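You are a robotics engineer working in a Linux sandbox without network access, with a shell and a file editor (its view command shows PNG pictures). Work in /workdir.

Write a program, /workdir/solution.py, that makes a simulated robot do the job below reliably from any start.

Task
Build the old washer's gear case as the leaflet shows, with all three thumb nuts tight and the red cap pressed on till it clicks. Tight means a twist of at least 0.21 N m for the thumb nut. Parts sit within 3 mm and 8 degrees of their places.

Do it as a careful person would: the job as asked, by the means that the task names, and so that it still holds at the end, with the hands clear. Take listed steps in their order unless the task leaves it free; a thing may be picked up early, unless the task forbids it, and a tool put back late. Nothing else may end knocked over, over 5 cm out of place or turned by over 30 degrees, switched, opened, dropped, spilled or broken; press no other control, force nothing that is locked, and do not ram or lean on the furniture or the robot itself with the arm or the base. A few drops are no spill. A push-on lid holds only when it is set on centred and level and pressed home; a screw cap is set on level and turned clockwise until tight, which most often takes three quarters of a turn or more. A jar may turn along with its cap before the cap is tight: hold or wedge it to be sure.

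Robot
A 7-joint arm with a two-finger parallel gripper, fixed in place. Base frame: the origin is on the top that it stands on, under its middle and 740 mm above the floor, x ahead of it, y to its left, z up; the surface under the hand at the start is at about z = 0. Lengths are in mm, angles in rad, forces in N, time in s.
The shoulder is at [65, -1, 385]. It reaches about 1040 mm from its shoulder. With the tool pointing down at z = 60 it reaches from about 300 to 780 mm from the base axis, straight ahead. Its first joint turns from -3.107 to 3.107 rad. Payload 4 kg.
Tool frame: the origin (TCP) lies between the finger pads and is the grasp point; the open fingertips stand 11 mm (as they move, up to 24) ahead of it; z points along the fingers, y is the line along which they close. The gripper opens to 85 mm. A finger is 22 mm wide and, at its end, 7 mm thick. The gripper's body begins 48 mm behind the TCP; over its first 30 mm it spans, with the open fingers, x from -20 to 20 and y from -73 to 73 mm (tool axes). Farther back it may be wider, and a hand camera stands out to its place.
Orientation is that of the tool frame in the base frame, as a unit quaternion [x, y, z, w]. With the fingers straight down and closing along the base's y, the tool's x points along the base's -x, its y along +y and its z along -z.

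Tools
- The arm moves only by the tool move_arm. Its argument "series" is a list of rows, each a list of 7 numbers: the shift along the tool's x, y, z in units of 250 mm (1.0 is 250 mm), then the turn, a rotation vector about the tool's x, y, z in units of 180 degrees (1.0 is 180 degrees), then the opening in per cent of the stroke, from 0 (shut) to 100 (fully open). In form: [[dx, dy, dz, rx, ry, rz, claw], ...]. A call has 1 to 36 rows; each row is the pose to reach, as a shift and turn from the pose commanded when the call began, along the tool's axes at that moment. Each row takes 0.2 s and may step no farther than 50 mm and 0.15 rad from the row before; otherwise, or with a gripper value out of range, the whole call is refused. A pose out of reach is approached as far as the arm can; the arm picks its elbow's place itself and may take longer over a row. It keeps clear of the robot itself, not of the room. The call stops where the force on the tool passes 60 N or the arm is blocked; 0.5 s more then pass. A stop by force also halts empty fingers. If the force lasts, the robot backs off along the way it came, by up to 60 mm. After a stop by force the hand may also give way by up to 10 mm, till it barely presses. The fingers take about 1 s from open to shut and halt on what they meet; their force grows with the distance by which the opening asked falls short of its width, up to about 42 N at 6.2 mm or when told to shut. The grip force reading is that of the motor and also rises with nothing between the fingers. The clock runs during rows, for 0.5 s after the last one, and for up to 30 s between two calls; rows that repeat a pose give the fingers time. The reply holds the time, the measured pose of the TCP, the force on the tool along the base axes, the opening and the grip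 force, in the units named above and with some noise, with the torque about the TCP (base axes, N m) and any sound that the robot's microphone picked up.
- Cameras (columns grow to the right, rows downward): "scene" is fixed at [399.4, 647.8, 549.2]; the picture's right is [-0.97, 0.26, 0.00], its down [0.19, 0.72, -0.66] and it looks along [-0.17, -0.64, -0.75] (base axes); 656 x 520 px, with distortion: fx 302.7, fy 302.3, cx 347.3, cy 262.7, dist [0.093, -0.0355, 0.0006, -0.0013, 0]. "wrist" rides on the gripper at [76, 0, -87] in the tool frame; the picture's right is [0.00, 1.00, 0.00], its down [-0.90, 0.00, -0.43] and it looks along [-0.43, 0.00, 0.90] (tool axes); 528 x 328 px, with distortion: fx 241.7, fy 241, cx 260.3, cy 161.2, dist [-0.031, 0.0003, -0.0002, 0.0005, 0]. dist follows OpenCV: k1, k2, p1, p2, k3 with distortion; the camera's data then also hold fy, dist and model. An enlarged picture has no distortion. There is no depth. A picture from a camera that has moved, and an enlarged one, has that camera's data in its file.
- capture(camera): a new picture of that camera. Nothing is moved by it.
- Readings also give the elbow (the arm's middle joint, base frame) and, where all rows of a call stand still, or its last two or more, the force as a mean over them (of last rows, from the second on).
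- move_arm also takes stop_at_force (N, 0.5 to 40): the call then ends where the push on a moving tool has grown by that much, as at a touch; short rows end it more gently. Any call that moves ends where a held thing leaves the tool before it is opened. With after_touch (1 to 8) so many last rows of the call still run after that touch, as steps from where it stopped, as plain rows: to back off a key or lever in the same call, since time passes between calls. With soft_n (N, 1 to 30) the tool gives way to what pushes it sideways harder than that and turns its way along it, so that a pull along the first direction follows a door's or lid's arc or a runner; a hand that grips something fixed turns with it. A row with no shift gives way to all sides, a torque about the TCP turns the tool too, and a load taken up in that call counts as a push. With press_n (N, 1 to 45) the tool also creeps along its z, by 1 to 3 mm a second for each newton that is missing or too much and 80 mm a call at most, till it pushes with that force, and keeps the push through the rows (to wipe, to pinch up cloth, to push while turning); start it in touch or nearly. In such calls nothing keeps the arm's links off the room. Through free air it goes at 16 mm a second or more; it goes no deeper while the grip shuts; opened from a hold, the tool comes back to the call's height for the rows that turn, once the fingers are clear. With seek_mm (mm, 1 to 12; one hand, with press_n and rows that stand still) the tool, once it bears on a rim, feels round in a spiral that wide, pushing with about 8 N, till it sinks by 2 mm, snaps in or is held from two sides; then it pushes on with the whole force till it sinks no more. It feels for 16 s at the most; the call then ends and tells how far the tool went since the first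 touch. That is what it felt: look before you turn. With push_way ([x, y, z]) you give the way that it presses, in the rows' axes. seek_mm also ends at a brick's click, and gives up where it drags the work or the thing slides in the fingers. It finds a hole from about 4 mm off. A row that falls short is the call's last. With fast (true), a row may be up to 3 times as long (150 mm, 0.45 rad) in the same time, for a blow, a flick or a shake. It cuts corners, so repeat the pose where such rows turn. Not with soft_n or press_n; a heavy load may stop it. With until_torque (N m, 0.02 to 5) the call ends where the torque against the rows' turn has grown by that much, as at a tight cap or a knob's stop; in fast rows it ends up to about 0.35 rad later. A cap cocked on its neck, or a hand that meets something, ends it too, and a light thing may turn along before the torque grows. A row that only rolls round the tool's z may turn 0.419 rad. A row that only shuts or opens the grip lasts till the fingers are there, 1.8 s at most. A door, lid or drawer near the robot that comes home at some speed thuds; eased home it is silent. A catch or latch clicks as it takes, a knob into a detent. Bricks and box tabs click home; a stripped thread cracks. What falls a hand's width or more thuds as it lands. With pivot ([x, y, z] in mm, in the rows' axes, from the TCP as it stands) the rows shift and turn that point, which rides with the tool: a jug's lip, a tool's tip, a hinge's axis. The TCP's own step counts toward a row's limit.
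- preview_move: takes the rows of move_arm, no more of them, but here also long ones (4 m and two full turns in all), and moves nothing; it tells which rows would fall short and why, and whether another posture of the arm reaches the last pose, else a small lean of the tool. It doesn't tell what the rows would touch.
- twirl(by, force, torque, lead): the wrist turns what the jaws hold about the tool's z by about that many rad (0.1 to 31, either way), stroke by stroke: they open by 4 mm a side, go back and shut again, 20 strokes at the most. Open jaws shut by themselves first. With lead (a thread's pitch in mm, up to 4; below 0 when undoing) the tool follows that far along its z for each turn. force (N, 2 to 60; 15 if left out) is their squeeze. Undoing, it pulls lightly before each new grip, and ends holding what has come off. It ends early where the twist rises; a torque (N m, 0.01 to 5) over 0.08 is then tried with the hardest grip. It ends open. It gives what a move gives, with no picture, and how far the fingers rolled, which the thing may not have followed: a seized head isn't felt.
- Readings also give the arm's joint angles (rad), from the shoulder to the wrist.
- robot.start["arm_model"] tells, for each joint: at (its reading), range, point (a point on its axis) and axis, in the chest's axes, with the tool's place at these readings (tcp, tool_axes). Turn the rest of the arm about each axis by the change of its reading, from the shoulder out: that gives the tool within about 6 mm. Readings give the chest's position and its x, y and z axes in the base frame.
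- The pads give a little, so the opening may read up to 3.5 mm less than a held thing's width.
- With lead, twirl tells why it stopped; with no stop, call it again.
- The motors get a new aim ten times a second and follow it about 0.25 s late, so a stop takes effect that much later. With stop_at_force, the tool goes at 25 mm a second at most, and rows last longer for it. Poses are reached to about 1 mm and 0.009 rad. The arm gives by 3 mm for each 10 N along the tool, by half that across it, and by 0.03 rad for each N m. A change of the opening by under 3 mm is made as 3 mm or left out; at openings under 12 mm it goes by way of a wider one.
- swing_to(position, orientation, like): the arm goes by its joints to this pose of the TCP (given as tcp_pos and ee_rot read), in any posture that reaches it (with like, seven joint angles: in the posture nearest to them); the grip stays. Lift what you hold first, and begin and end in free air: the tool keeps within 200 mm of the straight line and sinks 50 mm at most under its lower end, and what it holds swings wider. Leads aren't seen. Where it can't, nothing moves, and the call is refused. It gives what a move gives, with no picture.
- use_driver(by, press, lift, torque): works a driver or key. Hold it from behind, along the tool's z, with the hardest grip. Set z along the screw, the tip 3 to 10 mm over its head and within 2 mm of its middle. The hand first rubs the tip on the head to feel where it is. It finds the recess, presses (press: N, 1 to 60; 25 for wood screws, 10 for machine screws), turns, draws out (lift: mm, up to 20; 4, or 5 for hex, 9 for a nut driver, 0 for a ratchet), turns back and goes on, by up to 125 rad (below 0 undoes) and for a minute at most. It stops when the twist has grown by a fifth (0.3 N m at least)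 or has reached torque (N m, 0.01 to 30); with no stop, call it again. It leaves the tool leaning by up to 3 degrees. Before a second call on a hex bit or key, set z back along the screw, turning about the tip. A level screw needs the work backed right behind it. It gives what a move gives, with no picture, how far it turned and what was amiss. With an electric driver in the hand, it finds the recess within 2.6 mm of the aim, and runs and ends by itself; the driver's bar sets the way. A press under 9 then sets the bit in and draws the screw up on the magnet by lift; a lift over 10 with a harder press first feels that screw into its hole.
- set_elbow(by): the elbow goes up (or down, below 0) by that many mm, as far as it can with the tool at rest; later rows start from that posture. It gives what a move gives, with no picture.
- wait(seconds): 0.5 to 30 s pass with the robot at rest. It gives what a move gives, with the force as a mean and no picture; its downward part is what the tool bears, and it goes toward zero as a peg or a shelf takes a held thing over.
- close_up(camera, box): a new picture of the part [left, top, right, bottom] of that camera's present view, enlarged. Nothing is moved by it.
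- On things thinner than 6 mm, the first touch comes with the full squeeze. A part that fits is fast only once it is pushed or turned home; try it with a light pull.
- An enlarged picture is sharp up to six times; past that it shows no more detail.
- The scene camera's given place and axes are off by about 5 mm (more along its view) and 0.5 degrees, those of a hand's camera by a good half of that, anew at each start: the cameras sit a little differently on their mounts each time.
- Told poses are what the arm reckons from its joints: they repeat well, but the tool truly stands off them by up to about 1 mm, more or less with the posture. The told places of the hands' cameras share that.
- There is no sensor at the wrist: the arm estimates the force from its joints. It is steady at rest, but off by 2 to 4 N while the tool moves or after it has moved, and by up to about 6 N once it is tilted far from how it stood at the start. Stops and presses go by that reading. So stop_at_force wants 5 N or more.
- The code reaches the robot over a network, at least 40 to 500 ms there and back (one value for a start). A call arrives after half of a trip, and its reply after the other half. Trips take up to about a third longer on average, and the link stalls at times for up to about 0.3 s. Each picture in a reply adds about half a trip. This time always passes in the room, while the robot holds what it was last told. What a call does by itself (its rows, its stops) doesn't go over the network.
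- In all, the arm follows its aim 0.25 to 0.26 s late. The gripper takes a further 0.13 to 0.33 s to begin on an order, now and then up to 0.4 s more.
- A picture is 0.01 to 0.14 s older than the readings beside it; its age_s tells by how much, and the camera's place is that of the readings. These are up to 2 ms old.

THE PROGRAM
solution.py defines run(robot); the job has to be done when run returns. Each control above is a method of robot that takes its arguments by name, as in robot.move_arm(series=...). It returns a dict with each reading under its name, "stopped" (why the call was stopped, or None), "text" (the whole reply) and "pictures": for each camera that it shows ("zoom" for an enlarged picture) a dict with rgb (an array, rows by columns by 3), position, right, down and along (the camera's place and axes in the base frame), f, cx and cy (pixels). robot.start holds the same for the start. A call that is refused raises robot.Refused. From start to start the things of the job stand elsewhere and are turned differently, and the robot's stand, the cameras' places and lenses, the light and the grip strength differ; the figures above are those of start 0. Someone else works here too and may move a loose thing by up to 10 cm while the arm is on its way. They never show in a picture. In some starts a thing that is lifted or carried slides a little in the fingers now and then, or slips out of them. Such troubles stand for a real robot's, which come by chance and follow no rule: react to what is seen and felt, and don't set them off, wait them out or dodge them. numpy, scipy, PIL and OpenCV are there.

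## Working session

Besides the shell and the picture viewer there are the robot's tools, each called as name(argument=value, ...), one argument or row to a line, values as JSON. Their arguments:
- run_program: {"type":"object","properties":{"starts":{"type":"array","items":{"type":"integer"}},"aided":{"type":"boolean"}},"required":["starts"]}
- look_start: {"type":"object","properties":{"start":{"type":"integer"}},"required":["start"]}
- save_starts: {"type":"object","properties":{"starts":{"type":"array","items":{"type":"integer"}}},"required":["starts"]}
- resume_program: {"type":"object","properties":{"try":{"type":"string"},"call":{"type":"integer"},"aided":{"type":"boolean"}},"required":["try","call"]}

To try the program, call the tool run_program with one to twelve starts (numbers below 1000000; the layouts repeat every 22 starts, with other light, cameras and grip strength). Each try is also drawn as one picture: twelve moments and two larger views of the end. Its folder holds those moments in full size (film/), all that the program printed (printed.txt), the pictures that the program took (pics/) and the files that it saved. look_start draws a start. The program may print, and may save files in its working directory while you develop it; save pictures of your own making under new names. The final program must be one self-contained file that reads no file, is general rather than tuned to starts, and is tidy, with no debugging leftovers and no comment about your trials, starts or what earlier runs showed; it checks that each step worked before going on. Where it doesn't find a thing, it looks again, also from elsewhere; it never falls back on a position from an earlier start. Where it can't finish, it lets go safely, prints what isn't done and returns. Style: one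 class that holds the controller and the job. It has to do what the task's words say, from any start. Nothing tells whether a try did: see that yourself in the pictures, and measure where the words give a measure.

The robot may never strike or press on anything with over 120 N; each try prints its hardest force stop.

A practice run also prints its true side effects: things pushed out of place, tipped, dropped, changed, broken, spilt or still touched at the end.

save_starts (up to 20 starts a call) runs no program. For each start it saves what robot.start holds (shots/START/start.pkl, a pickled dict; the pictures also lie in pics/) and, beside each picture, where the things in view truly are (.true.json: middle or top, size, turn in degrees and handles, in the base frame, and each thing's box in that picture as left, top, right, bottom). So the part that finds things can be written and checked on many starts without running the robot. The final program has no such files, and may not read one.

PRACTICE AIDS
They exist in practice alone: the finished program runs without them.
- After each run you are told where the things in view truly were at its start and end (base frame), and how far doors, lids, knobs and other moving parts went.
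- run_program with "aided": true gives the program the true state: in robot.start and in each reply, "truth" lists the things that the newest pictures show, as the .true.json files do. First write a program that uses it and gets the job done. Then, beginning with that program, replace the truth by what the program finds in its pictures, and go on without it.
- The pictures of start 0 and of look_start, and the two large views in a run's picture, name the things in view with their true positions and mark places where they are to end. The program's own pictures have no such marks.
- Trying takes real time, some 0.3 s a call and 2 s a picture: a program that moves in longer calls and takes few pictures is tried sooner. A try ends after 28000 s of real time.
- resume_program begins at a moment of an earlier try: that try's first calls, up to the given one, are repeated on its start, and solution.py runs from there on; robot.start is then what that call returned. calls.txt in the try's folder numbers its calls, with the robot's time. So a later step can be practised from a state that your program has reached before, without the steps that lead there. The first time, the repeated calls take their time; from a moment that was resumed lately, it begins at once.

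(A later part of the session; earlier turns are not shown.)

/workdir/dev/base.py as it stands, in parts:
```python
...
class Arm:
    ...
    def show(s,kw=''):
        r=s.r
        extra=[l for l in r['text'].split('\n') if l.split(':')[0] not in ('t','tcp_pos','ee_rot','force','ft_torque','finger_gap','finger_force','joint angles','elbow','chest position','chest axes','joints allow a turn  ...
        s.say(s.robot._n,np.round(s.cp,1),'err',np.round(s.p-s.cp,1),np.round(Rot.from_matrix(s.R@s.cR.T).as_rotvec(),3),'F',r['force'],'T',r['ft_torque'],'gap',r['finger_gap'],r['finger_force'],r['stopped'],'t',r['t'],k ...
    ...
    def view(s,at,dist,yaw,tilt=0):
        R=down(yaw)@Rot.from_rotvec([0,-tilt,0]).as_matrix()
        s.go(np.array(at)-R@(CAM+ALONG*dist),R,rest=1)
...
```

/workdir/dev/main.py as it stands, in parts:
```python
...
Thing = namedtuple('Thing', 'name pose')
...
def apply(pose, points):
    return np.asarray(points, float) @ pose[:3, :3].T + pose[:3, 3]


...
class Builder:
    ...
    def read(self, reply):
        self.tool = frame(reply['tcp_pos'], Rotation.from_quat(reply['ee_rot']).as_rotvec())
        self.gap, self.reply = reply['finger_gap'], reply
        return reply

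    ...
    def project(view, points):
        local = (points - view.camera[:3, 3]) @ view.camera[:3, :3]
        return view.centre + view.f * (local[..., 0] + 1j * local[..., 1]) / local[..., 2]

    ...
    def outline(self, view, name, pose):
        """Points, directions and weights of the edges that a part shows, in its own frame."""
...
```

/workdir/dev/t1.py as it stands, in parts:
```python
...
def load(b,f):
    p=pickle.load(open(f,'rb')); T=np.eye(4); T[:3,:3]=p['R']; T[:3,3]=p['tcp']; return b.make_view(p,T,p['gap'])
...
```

```bash
cd /workdir && sed -n 500,680p dev/main.py; cat dev/t1.py; cat dev/brief.sh; cat dev/mont.py
```

```text
        points, directions, weights = self.outline(view, name, pose)
        crisp = np.flatnonzero(weights > .5)[::2]
        blur = 1.5 * view.f / np.linalg.norm(spot - view.camera[:3, 3])
        scores = self.match(view, pose, (points[crisp], directions[crisp], weights[crisp]),
                            shifts.reshape(-1, 3), blur).reshape(shifts.shape[:2])
        peaks = np.argwhere((scores == maximum_filter(scores, 5)) & (scores > .18))
        peaks = sorted(peaks, key=lambda peak: -scores[tuple(peak)])
        count = 7 if radius(name) < 20 else 2
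        guesses = [frame(spot + shifts[tuple(peak)]) for peak in peaks[:4 * count]]
        found = []
        for guess in [g for g in guesses if self.tint(view, name, g)[0] > .3][:count]:
            headings = np.radians(np.arange(0, 120, 4)) if name == 'cover' else [0]
            pose, score = self.fit(view, name, [guess @ frame(turn=UP * a) for a in headings], 3,
                                   rise=15 * (name == 'base'))
            inside, outside = self.tint(view, name, pose)
            found.append((score * (1 + inside - outside) / 2, Thing(name, pose)))
        return found

    # ------------------------------------------------------------------ finding things

    def find_mat(self):
        """Find the green mat that the job is laid out on, in the scene camera's picture."""
        picture, cells = self.robot.start['pictures']['scene'], square(1000, 8)
        for swing in (.7, -1.4, None):
            local = apply(np.linalg.inv(camera_pose(picture)), cells)
            rays = (local[..., 0] + 1j * local[..., 1]) / local[..., 2].clip(1)
            spread = abs(rays) ** 2
            rays *= 1 + picture['dist'][0] * spread + picture['dist'][1] * spread ** 2
            green = is_colour(hues(picture['rgb']), GREEN).astype(np.uint8)
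            mask = sample(green, picture['f'] * rays + picture['cx'] + 1j * picture['cy']) * (spread < 2.5)
            mask = cv2.morphologyEx(mask, cv2.MORPH_OPEN, np.ones((3, 3)))
            mask = cv2.morphologyEx(mask, cv2.MORPH_CLOSE, np.ones((9, 9)))
            _, labels, stats, _ = cv2.connectedComponentsWithStats(mask)
            areas = stats[1:, cv2.CC_STAT_AREA] * 8 ** 2
            if areas.max(initial=0) > 250 ** 2:
                break
            if swing is None:
                raise RuntimeError('the mat was not found')
            self.move(np.r_[apply(frame(turn=UP * swing), self.goal[:3]), self.goal[3] + swing, 0])
            picture = self.robot.capture(camera='scene')['pictures']['scene']
        middle, size, degrees = cv2.minAreaRect(cells[labels == areas.argmax() + 1, :2].astype(np.float32))
        across = np.radians(degrees) + np.pi / 2 * (size[0] > size[1])
        self.front = wrapped(across, np.arctan2(middle[1], middle[0]), np.pi)
        self.mat, self.mat_size = frame((*middle, 0), UP * self.front), np.sort(size)

    def tiles(self, margin):
        """Spots whose pictures together cover the mat and a margin round it."""
        extent = self.mat_size + 2 * margin
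        rows, columns = (((np.arange(n) + .5) / n - .5) * length for length, n
                         in zip(extent, np.ceil(extent / (320, 290)).astype(int)))
        spots = [apply(self.mat, (x, y, 0)) for y in columns for x in rows]
        nearer_end = np.linalg.norm(spots[-1] - self.tool[:3, 3]) < np.linalg.norm(spots[0] - self.tool[:3, 3])
        return spots[::-1] if nearer_end else spots

    def overview(self, spot):
        """A picture from high up of the mat round the spot."""
        spot = np.r_[spot[:2], self.floor]
        stance = np.r_[spot + 20 * level(self.front) + 285 * UP, self.front, 0]
        while np.linalg.norm(stance[:2] - self.shoulder[:2]) > 400 and not self.reaches(stance):
            stance[:2] += .02 * (self.shoulder - spot)[:2]
        self.opening = STROKE
        self.travel(stance)
        return self.look(spot, 150)

    def take_stock(self, view, spot, names):
        """Enter the loose parts that the view shows round the spot in place of those known."""
        spot = np.r_[spot[:2], self.floor]
        found = [hit for name in names for hit in self.candidates(view, name, spot, 175)]
        self.loose = [thing for thing in self.loose if np.linalg.norm(thing.pose[:3, 3] - spot) > 130]
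        seen = []
        for likeness, thing in sorted(found, key=lambda hit: -hit[0] - radius(hit[1].name) / 150):
            if likeness > .33 and not any(overlap(thing, other) for other in self.built + seen):
                seen.append(thing)
        self.loose += [thing for thing in seen
                       if not any(overlap(thing, other) for other in self.loose)]

    def survey(self):
        """Find the base, measure it, and list the parts."""
        self.find_mat()
        for margin in (0, 120):
            views = [(self.overview(spot), spot) for spot in self.tiles(margin)]
            found = [hit for view, spot in views for hit in self.candidates(view, 'base', spot, 175)]
            likeness, base = max(found, key=lambda hit: hit[0], default=(0, None))
            if likeness > .3:
                break
        else:
            raise RuntimeError('the base was not found')
        self.measure_base(base.pose[:3, 3])
        for view, spot in views:
            view.camera = view.told @ self.mount
            self.take_stock(view, spot, PARTS)

    @staticmethod
    def pegs(layout):
        """Post, pins and studs for a layout (x, y, z of the base, pins' and studs' heading)."""
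        plate = layout[:3] + UP * PLATE
        return ([Thing('post', frame(plate))]
                + [Thing('pin', frame(plate + PIN_CIRCLE * way)) for way in level(spaced(4, layout[3]))]
                + [Thing('stud', frame(plate + STUD_CIRCLE * way)) for way in level(spaced(3, layout[4]))])

    def heading(self, view, name, plate, circle, count):
        """The turn of a circle of equal pegs round the base's middle."""
        pose, nearby = frame(plate), square(4, .8).reshape(-1, 3)
        points, directions, weights = self.outline(view, name, pose)
        crisp, angles = weights == 1, spaced(180)
        shifts = (circle * level(angles)[:, None] + nearby).reshape(-1, 3)
        scores = self.match(view, pose, (points[crisp], directions[crisp], weights[crisp]), shifts, 1)
        return angles[scores.reshape(count, 180 // count, -1).max(2).sum(0).argmax()]

    def measure_base(self, foot):
        """Measure the base's pegs and the camera's seat together, from views and one touch."""
        views = []
        for aside, above, turn in ((70, 190, 0), (0, 135, -np.pi / 2), (0, 135, 0), (0, 135, np.pi / 2)):
            self.move(np.r_[foot + aside * level(self.front + np.pi / 2) + above * UP, self.front + turn, 0])
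            views.append(self.look(foot + UP * np.array([[PLATE], [75]]), STUD_CIRCLE + 12))
        foot = self.fit(views[2], 'base', [frame(foot)], 10, rise=12)[0][:3, 3]
        layout = np.r_[foot, self.heading(views[2], 'pin', foot + UP * PLATE, PIN_CIRCLE, 4),
                       self.heading(views[2], 'stud', foot + UP * PLATE, STUD_CIRCLE, 3)]
        layout = self.adjust(views, layout, 8, 20)
        post = top(*self.pegs(layout)[0])
        self.opening = 0
        self.move(np.r_[post[:2], self.goal[2], wrapped(layout[3] + np.pi / 4, self.front, np.pi / 2), 0])
        self.rise_to(post[2] + 16 + fingertip(0))
        for _ in range(3):
            self.rise_to(post[2] - 16 + fingertip(0), step=3, guard=7)
            touched = self.tool[2, 3]
            self.rise_to(touched - 3, free=False)
            if self.tool[2, 3] > touched - 1.2:
                break
        else:
            raise RuntimeError('the base could not be felt')
        layout[2] += self.tool[2, 3] - fingertip(0) - post[2]
        self.rise_to(foot[2] + 135)
        layout = self.adjust(views, self.adjust(views, layout, 6, .05), 2, .05)
        self.floor = layout[2]
        self.built = [Thing('base', frame(layout[:3], UP * layout[4]))] + self.pegs(layout)

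    def adjust(self, views, layout, span, height_doubt):
        """Fit the layout and the camera's seat to where the pegs' tops appear in the views."""
        sightings = []
        for view in views:
            for index, peg in enumerate(self.pegs(layout)):
                pose, score = self.fit(view, peg.name, [peg.pose], span)
                if score > .3:
                    sightings.append((view, index, self.project(view, top(peg.name, pose))))
        if len(sightings) < 14:
            raise RuntimeError("the base's pins were not seen well enough")

        def misses(x):
            self.mount = frame(x[5:8], x[8:])
            tops = [top(*peg) for peg in self.pegs(x[:5])]
            for view in views:
                view.camera = view.told @ self.mount
            off = np.array([self.project(view, tops[index]) - seen for view, index, seen in sightings])
            return np.r_[off.real, off.imag, (x[2] - layout[2]) / height_doubt, x[5:8] / 10, x[8:] / .016]

        best = least_squares(misses, np.r_[layout, np.zeros(6)], loss='soft_l1', f_scale=.4,
                             x_scale=[1, 1, 1, .02, .02, 1, 1, 1, .01, .01, .01]).x
        misses(best)
        return best[:5]

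    def search(self, name, near):
        """Look for a part round a spot, then all over the mat, then beyond it."""
        for spots in ([near], self.tiles(0), self.tiles(130)):
            for spot in spots:
                self.take_stock(self.overview(spot), spot, PARTS)
                if any(thing.name == name for thing in self.loose):
                    return
        raise RuntimeError(f'no {name} was found')

    # ------------------------------------------------------------------ handling parts

    def grasps(self, thing):
        """Stances in which the fingers close on an upright part."""
        kind = KINDS[thing.name]
        for yaw in self.yaws():
            middle = top(*thing) + (thing.name == 'ring') * RING_WALL * level(yaw + np.pi / 2)
            for lean in np.arange(6) * .07:
                tips = middle - UP * (kind.depth - 8 * lean)
                stance = np.r_[tips, yaw, lean]
                stance[:3] -= tool_pose(stance)[:3, 2] * fingertip(kind.width)
import sys,time,pickle; sys.path.insert(0,'/workdir/dev')
from main import *
TR={'bearing':[(478,472),(528,472)],'bush':[(485+55*k,415) for k in range(4)],'planet':[(29+62*k,465) for k in range(4)],'sun':[(485,340)],'ring':[(615,298)],'cover':[(160,315)],'nut':[(585+50*k,472) for k in range(3)],'seal':[(25,270)],'pulley':[(28,345)],'cap':[(490,265)],'base':[(350,345)]}
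cals=pickle.load(open('/workdir/dev/cals.pk','rb'))
def load(b,f):
    p=pickle.load(open(f,'rb')); T=np.eye(4); T[:3,:3]=p['R']; T[:3,3]=p['tcp']; return b.make_view(p,T,p['gap'])
if __name__=='__main__':
  b=Builder.__new__(Builder); b.mount=np.eye(4); good={n:[] for n in TR}; bad={n:[] for n in TR}; t0=time.time()
  for s in cals:
    for k,x in enumerate((110,350,590)):
        v=load(b,f'/workdir/runs/010_start{s}/sv{k}.pkl')
        for n in TR:
            for sc,p in b.candidates(v,n,np.array([x,380,8.]),170,6 if radius(n)<20 else 2):
                d=min(np.linalg.norm(p[:2,3]-q) for q in TR[n]); (good if d<6 else bad if d>radius(n)+8 else {n:[]})[n].append((round(float(sc*(1+np.subtract(*b.tint(v,n,p)))/2),2),round(float(sc),2),*np.round(b.tint(v,n,p),2).tolist(),*p[:2,3].round().astype(int).tolist()))
  print(time.time()-t0)
  for n in TR: print(n,len(good[n]),len(TR[n])*12,sorted(good[n])[:3],'med',np.median([g[0] for g in good[n]]),'\n     BAD',sorted(bad[n])[::-1][:3])
def overlay(b,v,rgb,n,p,k=2,text=''):
    im=cv2.resize(rgb[:,:,::-1],None,fx=k,fy=k,interpolation=cv2.INTER_CUBIC); P,_,w=b.outline(v,n,p)
    for u,ww in zip(b.project(v,apply(p,P)),w): cv2.circle(im,(int((u.real+.5)*k*16-8),int((u.imag+.5)*k*16-8)),16,(0,0,255) if ww==1 else (255,0,255),-1,cv2.LINE_AA,4)
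    cv2.putText(im,text,(4,im.shape[0]-8),0,.3*k+.1,(0,255,255),1); return im
#!/bin/bash
grep -E "==|bottom|stopped|press_n|sound|held|click|thud" $1 | grep -v snap | sed -E 's/T \[[^]]*\] //; s/\(the readings are from after the stop\)//; s/; the commanded pose is now the measured one//' | cut -c1-${2:-330}
import sys,cv2,numpy as np
# usage: mont.py out cols width files...
out,cols,w=sys.argv[1],int(sys.argv[2]),int(sys.argv[3]); ims=[]
for f in sys.argv[4:]:
    im=cv2.imread(f); im=cv2.resize(im,(w,int(im.shape[0]*w/im.shape[1])),interpolation=cv2.INTER_AREA if w<im.shape[1] else cv2.INTER_CUBIC)
    cv2.putText(im,f.split('/')[-1][:-4],(4,16),0,.5,(0,0,255),1); ims.append(im)
h=max(i.shape[0] for i in ims); ims=[np.pad(i,((0,h-i.shape[0]),(0,0),(0,0))) for i in ims]
while len(ims)%cols: ims.append(ims[0]*0)
cv2.imwrite(out,np.vstack([np.hstack(ims[k:k+cols]) for k in range(0,len(ims),cols)]))
```

```bash
cd /workdir && head -5 runs/008_start2/calls.txt; tail -3 runs/008_start2/calls.txt; ls runs/008_start2 | head -30; cat runs/008_start2/printed.txt | head -20; cat runs/009_start0/printed.txt | head; python -c "
import pickle
s=pickle.load(open('shots/0/start.pkl','rb')); print(s.keys()); print(s['text'])"
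```

```text
1 3.1 s move_arm
2 4.5 s move_arm
3 7.1 s move_arm
4 9.0 s move_arm
5 10.9 s move_arm
74 268.4 s close_up
75 322.9 s twirl
76 323.1 s close_up
calls.txt
cover_done.pkl
cover_done.png
cover_held.pkl
cover_held.png
cover_over.pkl
cover_over.png
cover_pre.pkl
cover_pre.png
film
film.png
log.txt
nut_held.pkl
nut_held.png
nut_on.pkl
nut_on.png
nut_over.pkl
nut_over.png
nut_pre.pkl
nut_pre.png
nut_tw0.pkl
nut_tw0.png
nut_tw1.pkl
nut_tw1.png
nut_tw2.pkl
nut_tw2.png
nut_tw3.pkl
nut_tw3.png
pics
printed.txt
[{'name': 'thrust bearing', 'centre': [478.0, 472.0, 20.0], 'size': [26.0, 26.0, 10.0], 'yaw': -180.0, 'tilt': 0, 'foot_top_z': [15.0, 25.0]}, {'name': 'thrust bearing', 'centre': [528.0, 472.0, 20.0], 'size': [26.0, 26.0, 10.0], 'yaw': -180.0, 'tilt': 0, 'foot_top_z': [15.0, 25.0]}, {'name': 'flanged bush', 'centre': [485.0, 415.0, 26.0], 'size': [20.0, 20.0, 36.0], 'yaw': -180.0, 'tilt': 0, 'foot_top_z': [8.0, 44.0]}, {'name': 'planet gear', 'centre': [215.0, 465.0, 21.0], 'size': [32.0, 32.0, 26.0], 'yaw': -180.0, 'tilt': 0, 'foot_top_z': [8.0, 34.0]}, {'name': 'flanged bush', 'centre': [540.0, 415.0, 26.0], 'size': [20.0, 20.0, 36.0], 'yaw': -180.0, 'tilt': 0, 'foot_top_z': [8.0, 44.0]}, {'name': 'planet gear', 'centre': [153.0, 465.0, 21.0], 'size': [32.0, 32.0, 26.0], 'yaw': -180.0, 'tilt': 0, 'foot_top_z': [8.0, 34.0]}, {'name': 'flanged bush', 'centre': [595.0, 415.0, 26.0], 'size': [20.0, 20.0, 36.0], 'yaw': -180.0, 'tilt': 0, 'foot_top_z': [8.0, 44.0]}, {'name': 'planet gear', 'centre': [91.0, 465.0, 21.0], 'size': [32.0, 32.0, 26.0], 'yaw': -180.0, 'tilt': 0, 'foot_top_z': [8.0, 34.0]}, {'name': 'flanged bush', 'centre': [650.0, 415.0, 26.0], 'size': [20.0, 20.0, 36.0], 'yaw': -180.0, 'tilt': 0, 'foot_top_z': [8.0, 44.0]}, {'name': 'planet gear', 'centre':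 [29.0, 465.0, 21.0], 'size': [32.0, 32.0, 26.0], 'yaw': -180.0, 'tilt': 0, 'foot_top_z': [8.0, 34.0]}, {'name': 'sun gear shaft', 'centre': [485.0, 340.0, 51.0], 'size': [29.0, 29.0, 85.0], 'yaw': -180.0, 'tilt': 0, 'foot_top_z': [8.0, 93.0]}, {'name': 'ring gear', 'centre': [615.0, 298.0, 27.0], 'size': [116.0, 116.0, 38.0], 'yaw': -180.0, 'tilt': 0, 'foot_top_z': [8.0, 46.0]}, {'name': 'gear case cover', 'centre': [160.0, 303.0, 19.0], 'size': [149.0, 144.0, 21.0], 'yaw': 180.0, 'tilt': 0, 'foot_top_z': [8.0, 29.0]}, {'name': 'shaft seal', 'centre': [25.0, 270.0, 20.0], 'size': [30.0, 30.0, 10.0], 'yaw': -180.0, 'tilt': 0, 'foot_top_z': [15.0, 25.0]}, {'name': 'belt pulley', 'centre': [28.0, 345.0, 16.0], 'size': [56.0, 56.0, 16.0], 'yaw': -180.0, 'tilt': 0, 'foot_top_z': [8.0, 24.0]}, {'name': 'thumb nut', 'centre': [585.0, 472.0, 16.0], 'size': [28.0, 28.0, 16.0], 'yaw': -180.0, 'tilt': 0, 'foot_top_z': [8.0, 24.0]}]
[{'name': 'thrust bearing', 'centre': [478.0, 472.0, 20.0], 'size': [26.0, 26.0, 10.0], 'yaw': -180.0, 'tilt': 0, 'foot_top_z': [15.0, 25.0]}, {'name': 'thrust bearing', 'centre': [528.0, 472.0, 20.0], 'size': [26.0, 26.0, 10.0], 'yaw': -180.0, 'tilt': 0, 'foot_top_z': [15.0, 25.0]}, {'name': 'flanged bush', 'centre': [485.0, 415.0, 26.0], 'size': [20.0, 20.0, 36.0], 'yaw': -180.0, 'tilt': 0, 'foot_top_z': [8.0, 44.0]}, {'name': 'planet gear', 'centre': [215.0, 465.0, 21.0], 'size': [32.0, 32.0, 26.0], 'yaw': -180.0, 'tilt': 0, 'foot_top_z': [8.0, 34.0]}, {'name': 'flanged bush', 'centre': [540.0, 415.0, 26.0], 'size': [20.0, 20.0, 36.0], 'yaw': -180.0, 'tilt': 0, 'foot_top_z': [8.0, 44.0]}, {'name': 'planet gear', 'centre': [153.0, 465.0, 21.0], 'size': [32.0, 32.0, 26.0], 'yaw': -180.0, 'tilt': 0, 'foot_top_z': [8.0, 34.0]}, {'name': 'flanged bush', 'centre':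 [595.0, 415.0, 26.0], 'size': [20.0, 20.0, 36.0], 'yaw': -180.0, 'tilt': 0, 'foot_top_z': [8.0, 44.0]}, {'name': 'planet gear', 'centre': [91.0, 465.0, 21.0], 'size': [32.0, 32.0, 26.0], 'yaw': -180.0, 'tilt': 0, 'foot_top_z': [8.0, 34.0]}, {'name': 'flanged bush', 'centre': [650.0, 415.0, 26.0], 'size': [20.0, 20.0, 36.0], 'yaw': -180.0, 'tilt': 0, 'foot_top_z': [8.0, 44.0]}, {'name': 'planet gear', 'centre': [29.0, 465.0, 21.0], 'size': [32.0, 32.0, 26.0], 'yaw': -180.0, 'tilt': 0, 'foot_top_z': [8.0, 34.0]}, {'name': 'sun gear shaft', 'centre': [485.0, 340.0, 51.0], 'size': [29.0, 29.0, 85.0], 'yaw': -180.0, 'tilt': 0, 'foot_top_z': [8.0, 93.0]}, {'name': 'ring gear', 'centre': [615.0, 298.0, 27.0], 'size': [116.0, 116.0, 38.0], 'yaw': -180.0, 'tilt': 0, 'foot_top_z': [8.0, 46.0]}, {'name': 'gear case cover', 'centre': [160.0, 303.0, 19.0], 'size': [149.0, 144.0, 21.0], 'yaw': 180.0, 'tilt': 0, 'foot_top_z': [8.0, 29.0]}, {'name': 'shaft seal', 'centre': [25.0, 270.0, 20.0], 'size': [30.0, 30.0, 10.0], 'yaw': -180.0, 'tilt': 0, 'foot_top_z': [15.0, 25.0]}, {'name': 'belt pulley', 'centre': [28.0, 345.0, 16.0], 'size': [56.0, 56.0, 16.0], 'yaw': -180.0, 'tilt': 0, 'foot_top_z': [8.0, 24.0]}, {'name': 'thumb nut', 'centre': [585.0, 472.0, 16.0], 'size': [28.0, 28.0, 16.0], 'yaw': -180.0, 'tilt': 0, 'foot_top_z': [8.0, 24.0]}]
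[{'name': 'thrust bearing', 'centre': [478.0, 472.0, 20.0], 'size': [26.0, 26.0, 10.0], 'yaw': -180.0, 'tilt': 0, 'foot_top_z': [15.0, 25.0]}, {'name': 'thrust bearing', 'centre': [528.0, 472.0, 20.0], 'size': [26.0, 26.0, 10.0], 'yaw': -180.0, 'tilt': 0, 'foot_top_z': [15.0, 25.0]}, {'name': 'flanged bush', 'centre': [485.0, 415.0, 26.0], 'size': [20.0, 20.0, 36.0], 'yaw': -180.0, 'tilt': 0, 'foot_top_z': [8.0, 44.0]}, {'name': 'planet gear', 'centre': [215.0, 465.0, 21.0], 'size': [32.0, 32.0, 26.0], 'yaw': -180.0, 'tilt': 0, 'foot_top_z': [8.0, 34.0]}, {'name': 'flanged bush', 'centre': [540.0, 415.0, 26.0], 'size': [20.0, 20.0, 36.0], 'yaw': -180.0, 'tilt': 0, 'foot_top_z': [8.0, 44.0]}, {'name': 'planet gear', 'centre': [153.0, 465.0, 21.0], 'size': [32.0, 32.0, 26.0], 'yaw': -180.0, 'tilt': 0, 'foot_top_z': [8.0, 34.0]}, {'name': 'flanged bush', 'centre': [595.0, 415.0, 26.0], 'size': [20.0, 20.0, 36.0], 'yaw': -180.0, 'tilt': 0, 'foot_top_z': [8.0, 44.0]}, {'name': 'planet gear', 'centre': [91.0, 465.0, 21.0], 'size': [32.0, 32.0, 26.0], 'yaw': -180.0, 'tilt': 0, 'foot_top_z': [8.0, 34.0]}, {'name': 'flanged bush', 'centre': [650.0, 415.0, 26.0], 'size': [20.0, 20.0, 36.0], 'yaw': -180.0, 'tilt': 0, 'foot_top_z': [8.0, 44.0]}, {'name': 'planet gear', 'centre': [29.0, 465.0, 21.0], 'size': [32.0, 32.0, 26.0], 'yaw': -180.0, 'tilt': 0, 'foot_top_z': [8.0, 34.0]}, {'name': 'sun gear shaft', 'centre': [485.0, 340.0, 51.0], 'size': [29.0, 29.0, 85.0], 'yaw': -180.0, 'tilt': 0, 'foot_top_z': [8.0, 93.0]}, {'name': 'ring gear', 'centre': [615.0, 298.0, 27.0], 'size': [116.0, 116.0, 38.0], 'yaw': -180.0, 'tilt': 0, 'foot_top_z': [8.0, 46.0]}, {'name': 'gear case cover', 'centre': [160.0, 303.0, 19.0], 'size': [149.0, 144.0, 21.0], 'yaw': 180.0, 'tilt': 0, 'foot_top_z': [8.0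, 29.0]}, {'name': 'shaft seal', 'centre': [25.0, 270.0, 20.0], 'size': [30.0, 30.0, 10.0], 'yaw': -180.0, 'tilt': 0, 'foot_top_z': [15.0, 25.0]}, {'name': 'belt pulley', 'centre': [28.0, 345.0, 16.0], 'size': [56.0, 56.0, 16.0], 'yaw': -180.0, 'tilt': 0, 'foot_top_z': [8.0, 24.0]}, {'name': 'thumb nut', 'centre': [585.0, 472.0, 16.0], 'size': [28.0, 28.0, 16.0], 'yaw': -180.0, 'tilt': 0, 'foot_top_z': [8.0, 24.0]}]
dict_keys(['stopped', 'text', 't', 'tcp_pos', 'ee_rot', 'force', 'ft_torque', 'finger_gap', 'finger_force', 'joint angles', 'elbow', 'chest position', 'chest axes', 'truth', 'pictures', 'arm_model'])
dict_keys(['position', 'right', 'down', 'along', 'f', 'cx', 'cy', 'fy', 'dist', 'model', 'age_s', 'rgb'])
{'position': array([ 67. , 412.1, 417.6]), 'right': array([0.004 , 1.    , 0.0021]), 'down': array([ 0.9034, -0.0045,  0.4288]), 'along': array([ 4.288e-01,  2.000e-04, -9.034e-01]), 'f': 241.7, 'cx': 260.3, 'cy': 161.2, 'fy': 241.0, 'dist': array([-0.031 ,  0.0003, -0.0002,  0.0005,  0.    ]), 'model': 'radial', 'age_s': 0.046}
dict_keys(['stopped', 'text', 't', 'tcp_pos', 'ee_rot', 'force', 'ft_torque', 'finger_gap', 'finger_force', 'joint angles', 'elbow', 'chest position', 'chest axes', 'pictures', 'arm_model'])
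t: 0.0
tcp_pos: [143.3, 411.8, 331.6]
ee_rot: [0.002, 1.0, 0.0, -0.001]
force: [0.0, 0.0, 0.0]
ft_torque: [0.0, 0.0, 0.0]
finger_gap: 85.1
finger_force: 0.1
joint angles: [1.292, 0.34, -0.103, 1.696, 0.037, 1.107, 1.733]
elbow: [103.9, 133.2, 781.9]
chest position: [-0.0, 0.1, 385.0]
chest axes: [[1.0, 0.0, 0.0], [0.0, 1.0, 0.0], [0.0, 0.0, 1.0]]
```

```bash
cd /workdir && cat > dev/hooks.py <<'EOF'


# ======================= development hooks (not part of the final program) =======================
import pickle as _pk, time as _time, traceback as _tb, os as _os, sys as _sys
np.set_printoptions(precision=2, suppress=True, linewidth=200)
_LOG = open('log.txt', 'a', buffering=1)
_S = SimpleNamespace(n=0, t=0., views=0, inst=0, depth=0)
def _log(*a): print(*a, file=_LOG)
def _r(x, d=1): return np.round(np.asarray(x, float), d).tolist()

class _Robot:
    def __init__(self, robot): self._robot = robot; self.start = robot.start; self.Refused = robot.Refused
    def __getattr__(self, name):
        f = getattr(self._robot, name)
        def call(**k):
            t0 = _time.time()
            try: r = f(**k)
            except self.Refused as e:
                _log('REFUSED', name, e, k); raise
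            _S.n += 1; _S.t = r.get('t', _S.t)
            who = _sys._getframe(1); chain = []
            while who and len(chain) < 3:
                if who.f_code.co_name not in ('send', 'move', 'rise_to', 'call', 'wrapper', '<listcomp>'): chain.append(who.f_code.co_name)
                who = who.f_back
            opts = {a: b for a, b in k.items() if a not in ('series', 'camera')}
            extra = [l for l in r['text'].split('\n') if not l.startswith(('t:', 'tcp_pos', 'ee_rot', 'force:', 'ft_torque', 'finger_', 'joint angles', 'elbow', 'chest', 'picture', 'truth'))]
            if 'tcp_pos' in r and name != 'close_up':
                _log(f"#{_S.n} t={_S.t:.0f} r={_time.time()-t0:.0f} {name}[{len(k.get('series', []))}] {'<'.join(chain[:2])} {opts or ''} p={_r(r['tcp_pos'])} F={_r(r['force'])} T={_r(r['ft_torque'], 3)} gap={r['finger_gap']} gf={r['finger_force']} j7={r['joint angles'][6]:.2f}", ' | '.join(extra)[:330])
            else:
                _log(f"#{_S.n} t={_S.t:.0f} {name} {'<'.join(chain[:2])} {opts}")
            return r
        return call

_mv = Builder.make_view
def _make_view(self, picture, tool, gap):
    v = _mv(self, picture, tool, gap); v.rgb = picture['rgb']; v.n = _S.n; v.k = 0
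    p = {k: picture[k] for k in ('position', 'right', 'down', 'along', 'f', 'cx', 'cy', 'rgb')}
    p.update(R=tool[:3, :3], tcp=tool[:3, 3], gap=gap, mount=self.mount, held=tuple(self.held) if self.held else None)
    _pk.dump(p, open(f'v{_S.n:04d}.pkl', 'wb'))
    return v
Builder.make_view = _make_view
_fit = Builder.fit
def _fit2(self, view, name, guesses, span, *a, **k):
    pose, score = _fit(self, view, name, guesses, span, *a, **k)
    who = _sys._getframe(1).f_code.co_name
    if who not in ('candidates', 'adjust', '<listcomp>', '<genexpr>'):
        tint = self.tint(view, name, pose)
        _log(f"   fit {who} {name} {_r(pose[:3, 3], 2)} axis {_r(pose[:2, 2], 3)} head {np.degrees(np.arctan2(pose[1, 0], pose[0, 0])):.1f} score {score:.2f} tint {_r(tint, 2)} d={_r(pose[:3, 3] - guesses[0][:3, 3])}")
        im = cv2.resize(view.rgb[:, :, ::-1], None, fx=2, fy=2, interpolation=cv2.INTER_CUBIC)
        P, _, w = self.outline(view, name, pose)
        for u, ww in zip(self.project(view, apply(pose, P)), w):
            cv2.circle(im, (int((u.real + .5) * 32 - 8), int((u.imag + .5) * 32 - 8)), 16, (0, 0, 255) if ww == 1 else (255, 0, 255), -1, cv2.LINE_AA, 4)
        cv2.putText(im, f'{who} {name} {score:.2f}', (4, im.shape[0] - 8), 0, .9, (0, 255, 255), 2)
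        cv2.imwrite(f'o{view.n:04d}_{view.k}.jpg', im, [1, 80]); view.k += 1
    return pose, score
Builder.fit = _fit2
def _traced(name, show):
    f = getattr(Builder, name)
    def wrapper(self, *a, **k):
        try: out = f(self, *a, **k)
        except Setback as e:
            _log(f'  !! {name}: Setback {e}'); raise
        _log(f'  -> {name}', show(self, a, out)); return out
    setattr(Builder, name, wrapper)
def _things(ts): return '; '.join(f'{t.name} {_r(t.pose[:3, 3])}' + ('' if t.pose[2, 2] > .99 else f' ax{_r(t.pose[:3, 2], 2)}') for t in sorted(ts, key=lambda t: t.name))
for _n in _TRACE:
    if hasattr(Builder, _n): _traced(_n, lambda s, a, o: o if not isinstance(o, np.ndarray) else _r(o, 2))
_traced('take_stock', lambda s, a, o: _things(s.loose))
_traced('measure_base', lambda s, a, o: f'{_things(s.built)} mount {_r(s.mount[:3, 3], 2)} {_r(Rotation.from_matrix(s.mount[:3, :3]).as_rotvec(), 4)}')

def _plain(x):
    if isinstance(x, Thing): return ('#T', x.name, x.pose)
    if isinstance(x, list): return [_plain(y) for y in x]
    return x
def _unplain(x):
    if isinstance(x, tuple) and x and isinstance(x[0], str) and x[0] == '#T': return Thing(*x[1:])
    if isinstance(x, list): return [_unplain(y) for y in x]
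    return x
_install, _survey = Builder.install, Builder.survey
def _install2(self, name, seat, *a, **k):
    _S.inst += 1
    if _RESUME and _S.inst < _S.resume_inst: return Thing(name, seat)
    if _RESUME and _S.inst == _S.resume_inst: self.built = _S.built
    if _S.inst > _STOP: raise RuntimeError('dev stop')
    _log(f'== install {_S.inst} {name} at call {_S.n} t={_S.t:.0f} real={_time.time() - _S.t0:.0f}')
    _pk.dump((_S.n, _S.inst, {k: _plain(v) for k, v in self.__dict__.items() if k not in ('robot', 'reply')}), open(f'state{_S.inst:02d}.pk', 'wb'))
    return _install(self, name, seat, *a, **k)
def _survey2(self):
    if not _RESUME: return _survey(self)
    _S.n, _S.resume_inst, state = _pk.load(open(_RESUME, 'rb'))
    self.__dict__.update({k: _unplain(v) for k, v in state.items()})
    _S.built = self.built; self.built = self.built[:9]
Builder.install, Builder.survey = _install2, _survey2

def run(robot):
    _S.t0 = _time.time()
    if _RESUME:
        first = _pk.load(open(_os.path.dirname(_RESUME) + '/start.pk', 'rb'))
        robot.start.update({k: first[k] for k in ('arm_model',) if k not in robot.start})
        robot.start.setdefault('pictures', {}).update(first['pictures'])
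    _pk.dump({k: v for k, v in robot.start.items() if k != 'truth'}, open('start.pk', 'wb'))
    try: Builder(_Robot(robot)).run()
    except Exception:
        _log(_tb.format_exc()); print(_tb.format_exc()[-600:])
    _log(f'== end at call {_S.n} t={_S.t:.0f} real={_time.time() - _S.t0:.0f}')
EOF
cat > dev/mk.sh <<'EOF'
#!/bin/bash
# usage: mk.sh [stop_after_installs] [resume_state] [extra_file]
cd /workdir
{ cat dev/main.py; echo; echo "_STOP=${1:-99}; _RESUME='${2:-}'; _TRACE=['sight','start_on','slide_down','height_on','press','screw_down','tighten','pick','put_on','recover','stand_up','seated','locate']"; cat dev/hooks.py; [ -n "$3" ] && cat $3; } > solution.py
python -c "import ast;ast.parse(open('/workdir/solution.py').read())"
EOF
chmod +x dev/mk.sh; dev/mk.sh 6
```

```text
(no output)
```

run_program(
  starts=[0,2],
)

```text
start 0: the program ran to its end; ended at 192 s after 124 calls; force stops 0; side effects: none; picture: runs/011_start0/film.png
truly, at the start (base frame, mm): thrust bearing middle [478.0, 472.0, 20.0], turned -180.0 degrees; thrust bearing middle [528.0, 472.0, 20.0], turned -180.0 degrees; flanged bush middle [485.0, 415.0, 26.0], turned -180.0 degrees; planet gear middle [215.0, 465.0, 21.0], turned -180.0 degrees; flanged bush middle [540.0, 415.0, 26.0], turned -180.0 degrees; planet gear middle [153.0, 465.0, 21.0], turned -180.0 degrees; flanged bush middle [595.0, 415.0, 26.0], turned -180.0 degrees; planet gear middle [91.0, 465.0, 21.0], turned -180.0 degrees; flanged bush middle [650.0, 415.0, 26.0], turned -180.0 degrees; planet gear middle [29.0, 465.0, 21.0], turned -180.0 degrees; sun gear shaft middle [485.0, 340.0, 51.0], turned -180.0 degrees; ring gear middle [615.0, 298.0, 27.0], turned -180.0 degrees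; gear case cover middle [160.0, 303.0, 19.0], turned 180.0 degrees; shaft seal middle [25.0, 270.0, 20.0], turned -180.0 degrees; belt pulley middle [28.0, 345.0, 16.0], turned -180.0 degrees; thumb nut middle [585.0, 472.0, 16.0], turned -180.0 degrees
truly, at the end (base frame, mm): thrust bearing middle [350.0, 345.0, 27.0], turned 180.0 degrees; thrust bearing middle [528.0, 472.0, 20.0], turned -180.0 degrees; flanged bush middle [382.0, 345.0, 40.0], turned 180.0 degrees; planet gear middle [381.0, 345.0, 45.0], turned 180.0 degrees; flanged bush middle [350.0, 377.0, 40.0], turned 180.0 degrees; planet gear middle [153.0, 465.0, 21.0], turned -180.0 degrees; flanged bush middle [319.0, 345.0, 40.0], turned -180.0 degrees; planet gear middle [91.0, 465.0, 21.0], turned -180.0 degrees; flanged bush middle [350.0, 314.0, 40.0], turned 180.0 degrees; planet gear middle [29.0, 465.0, 21.0], turned -180.0 degrees; sun gear shaft middle [485.0, 340.0, 51.0], turned -180.0 degrees; ring gear middle [615.0, 298.0, 27.0], turned -180.0 degrees; gear case cover middle [160.0, 303.0, 19.0], turned -180.0 degrees; shaft seal middle [25.0, 270.0, 20.0], turned -180.0 degrees; belt pulley middle [28.0, 345.0, 16.0], turned -180.0 degrees; thumb nut middle [585.0, 472.0, 16.0], turned -180.0 degrees
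Not finished: dev stop.

start 2: the program ran to its end; ended at 273 s after 189 calls; force stops 0; side effects: none; picture: runs/011_start2/film.png
truly, at the start (base frame, mm): thrust bearing middle [478.0, 472.0, 20.0], turned -180.0 degrees; thrust bearing middle [528.0, 472.0, 20.0], turned -180.0 degrees; flanged bush middle [485.0, 415.0, 26.0], turned -180.0 degrees; planet gear middle [215.0, 465.0, 21.0], turned -180.0 degrees; flanged bush middle [540.0, 415.0, 26.0], turned -180.0 degrees; planet gear middle [153.0, 465.0, 21.0], turned -180.0 degrees; flanged bush middle [595.0, 415.0, 26.0], turned -180.0 degrees; planet gear middle [91.0, 465.0, 21.0], turned -180.0 degrees; flanged bush middle [650.0, 415.0, 26.0], turned -180.0 degrees; planet gear middle [29.0, 465.0, 21.0], turned -180.0 degrees; sun gear shaft middle [485.0, 340.0, 51.0], turned -180.0 degrees; ring gear middle [615.0, 298.0, 27.0], turned -180.0 degrees; gear case cover middle [160.0, 303.0, 19.0], turned 180.0 degrees; shaft seal middle [25.0, 270.0, 20.0], turned -180.0 degrees; belt pulley middle [28.0, 345.0, 16.0], turned -180.0 degrees; thumb nut middle [585.0, 472.0, 16.0], turned -180.0 degrees
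truly, at the end (base frame, mm): thrust bearing middle [350.0, 345.0, 27.0], turned 171.0 degrees; thrust bearing middle [528.0, 472.0, 20.0], turned -180.0 degrees; flanged bush middle [382.0, 345.0, 40.0], turned 180.0 degrees; planet gear middle [382.0, 345.0, 48.0], turned -143.0 degrees; flanged bush middle [350.0, 377.0, 40.0], turned 180.0 degrees; planet gear middle [153.0, 465.0, 21.0], turned -180.0 degrees; flanged bush middle [319.0, 345.0, 40.0], turned 74.0 degrees; planet gear middle [91.0, 465.0, 21.0], turned -180.0 degrees; flanged bush middle [350.0, 314.0, 40.0], turned -173.0 degrees; planet gear middle [29.0, 465.0, 21.0], turned -180.0 degrees; sun gear shaft middle [485.0, 340.0, 51.0], turned 180.0 degrees; ring gear middle [615.0, 298.0, 27.0], turned -180.0 degrees; gear case cover middle [280.0, 273.0, 31.0], turned -137.0 degrees; shaft seal middle [25.0, 270.0, 20.0], turned -180.0 degrees; belt pulley middle [28.0, 345.0, 16.0], turned -180.0 degrees; thumb nut middle [585.0, 472.0, 16.0], turned -180.0 degrees
bearing: stopped in row 13: the held thing left the tool; the commanded pose is now the measured one
bush: the bush is not where it was
bush: stopped in row 6: the held thing left the tool; the commanded pose is now the measured one
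bush: the bush is not where it was
bush: stopped in row 4: the held thing left the tool; the commanded pose is now the measured one
planet: the planet is not home
planet: the planet is not home
planet: the planet is not home
planet: the planet is not home
planet: the planet is not home
planet: the planet is not home
planet: the planet is not home
planet: the planet is not home
Not finished: the planet could not be fitted.
```

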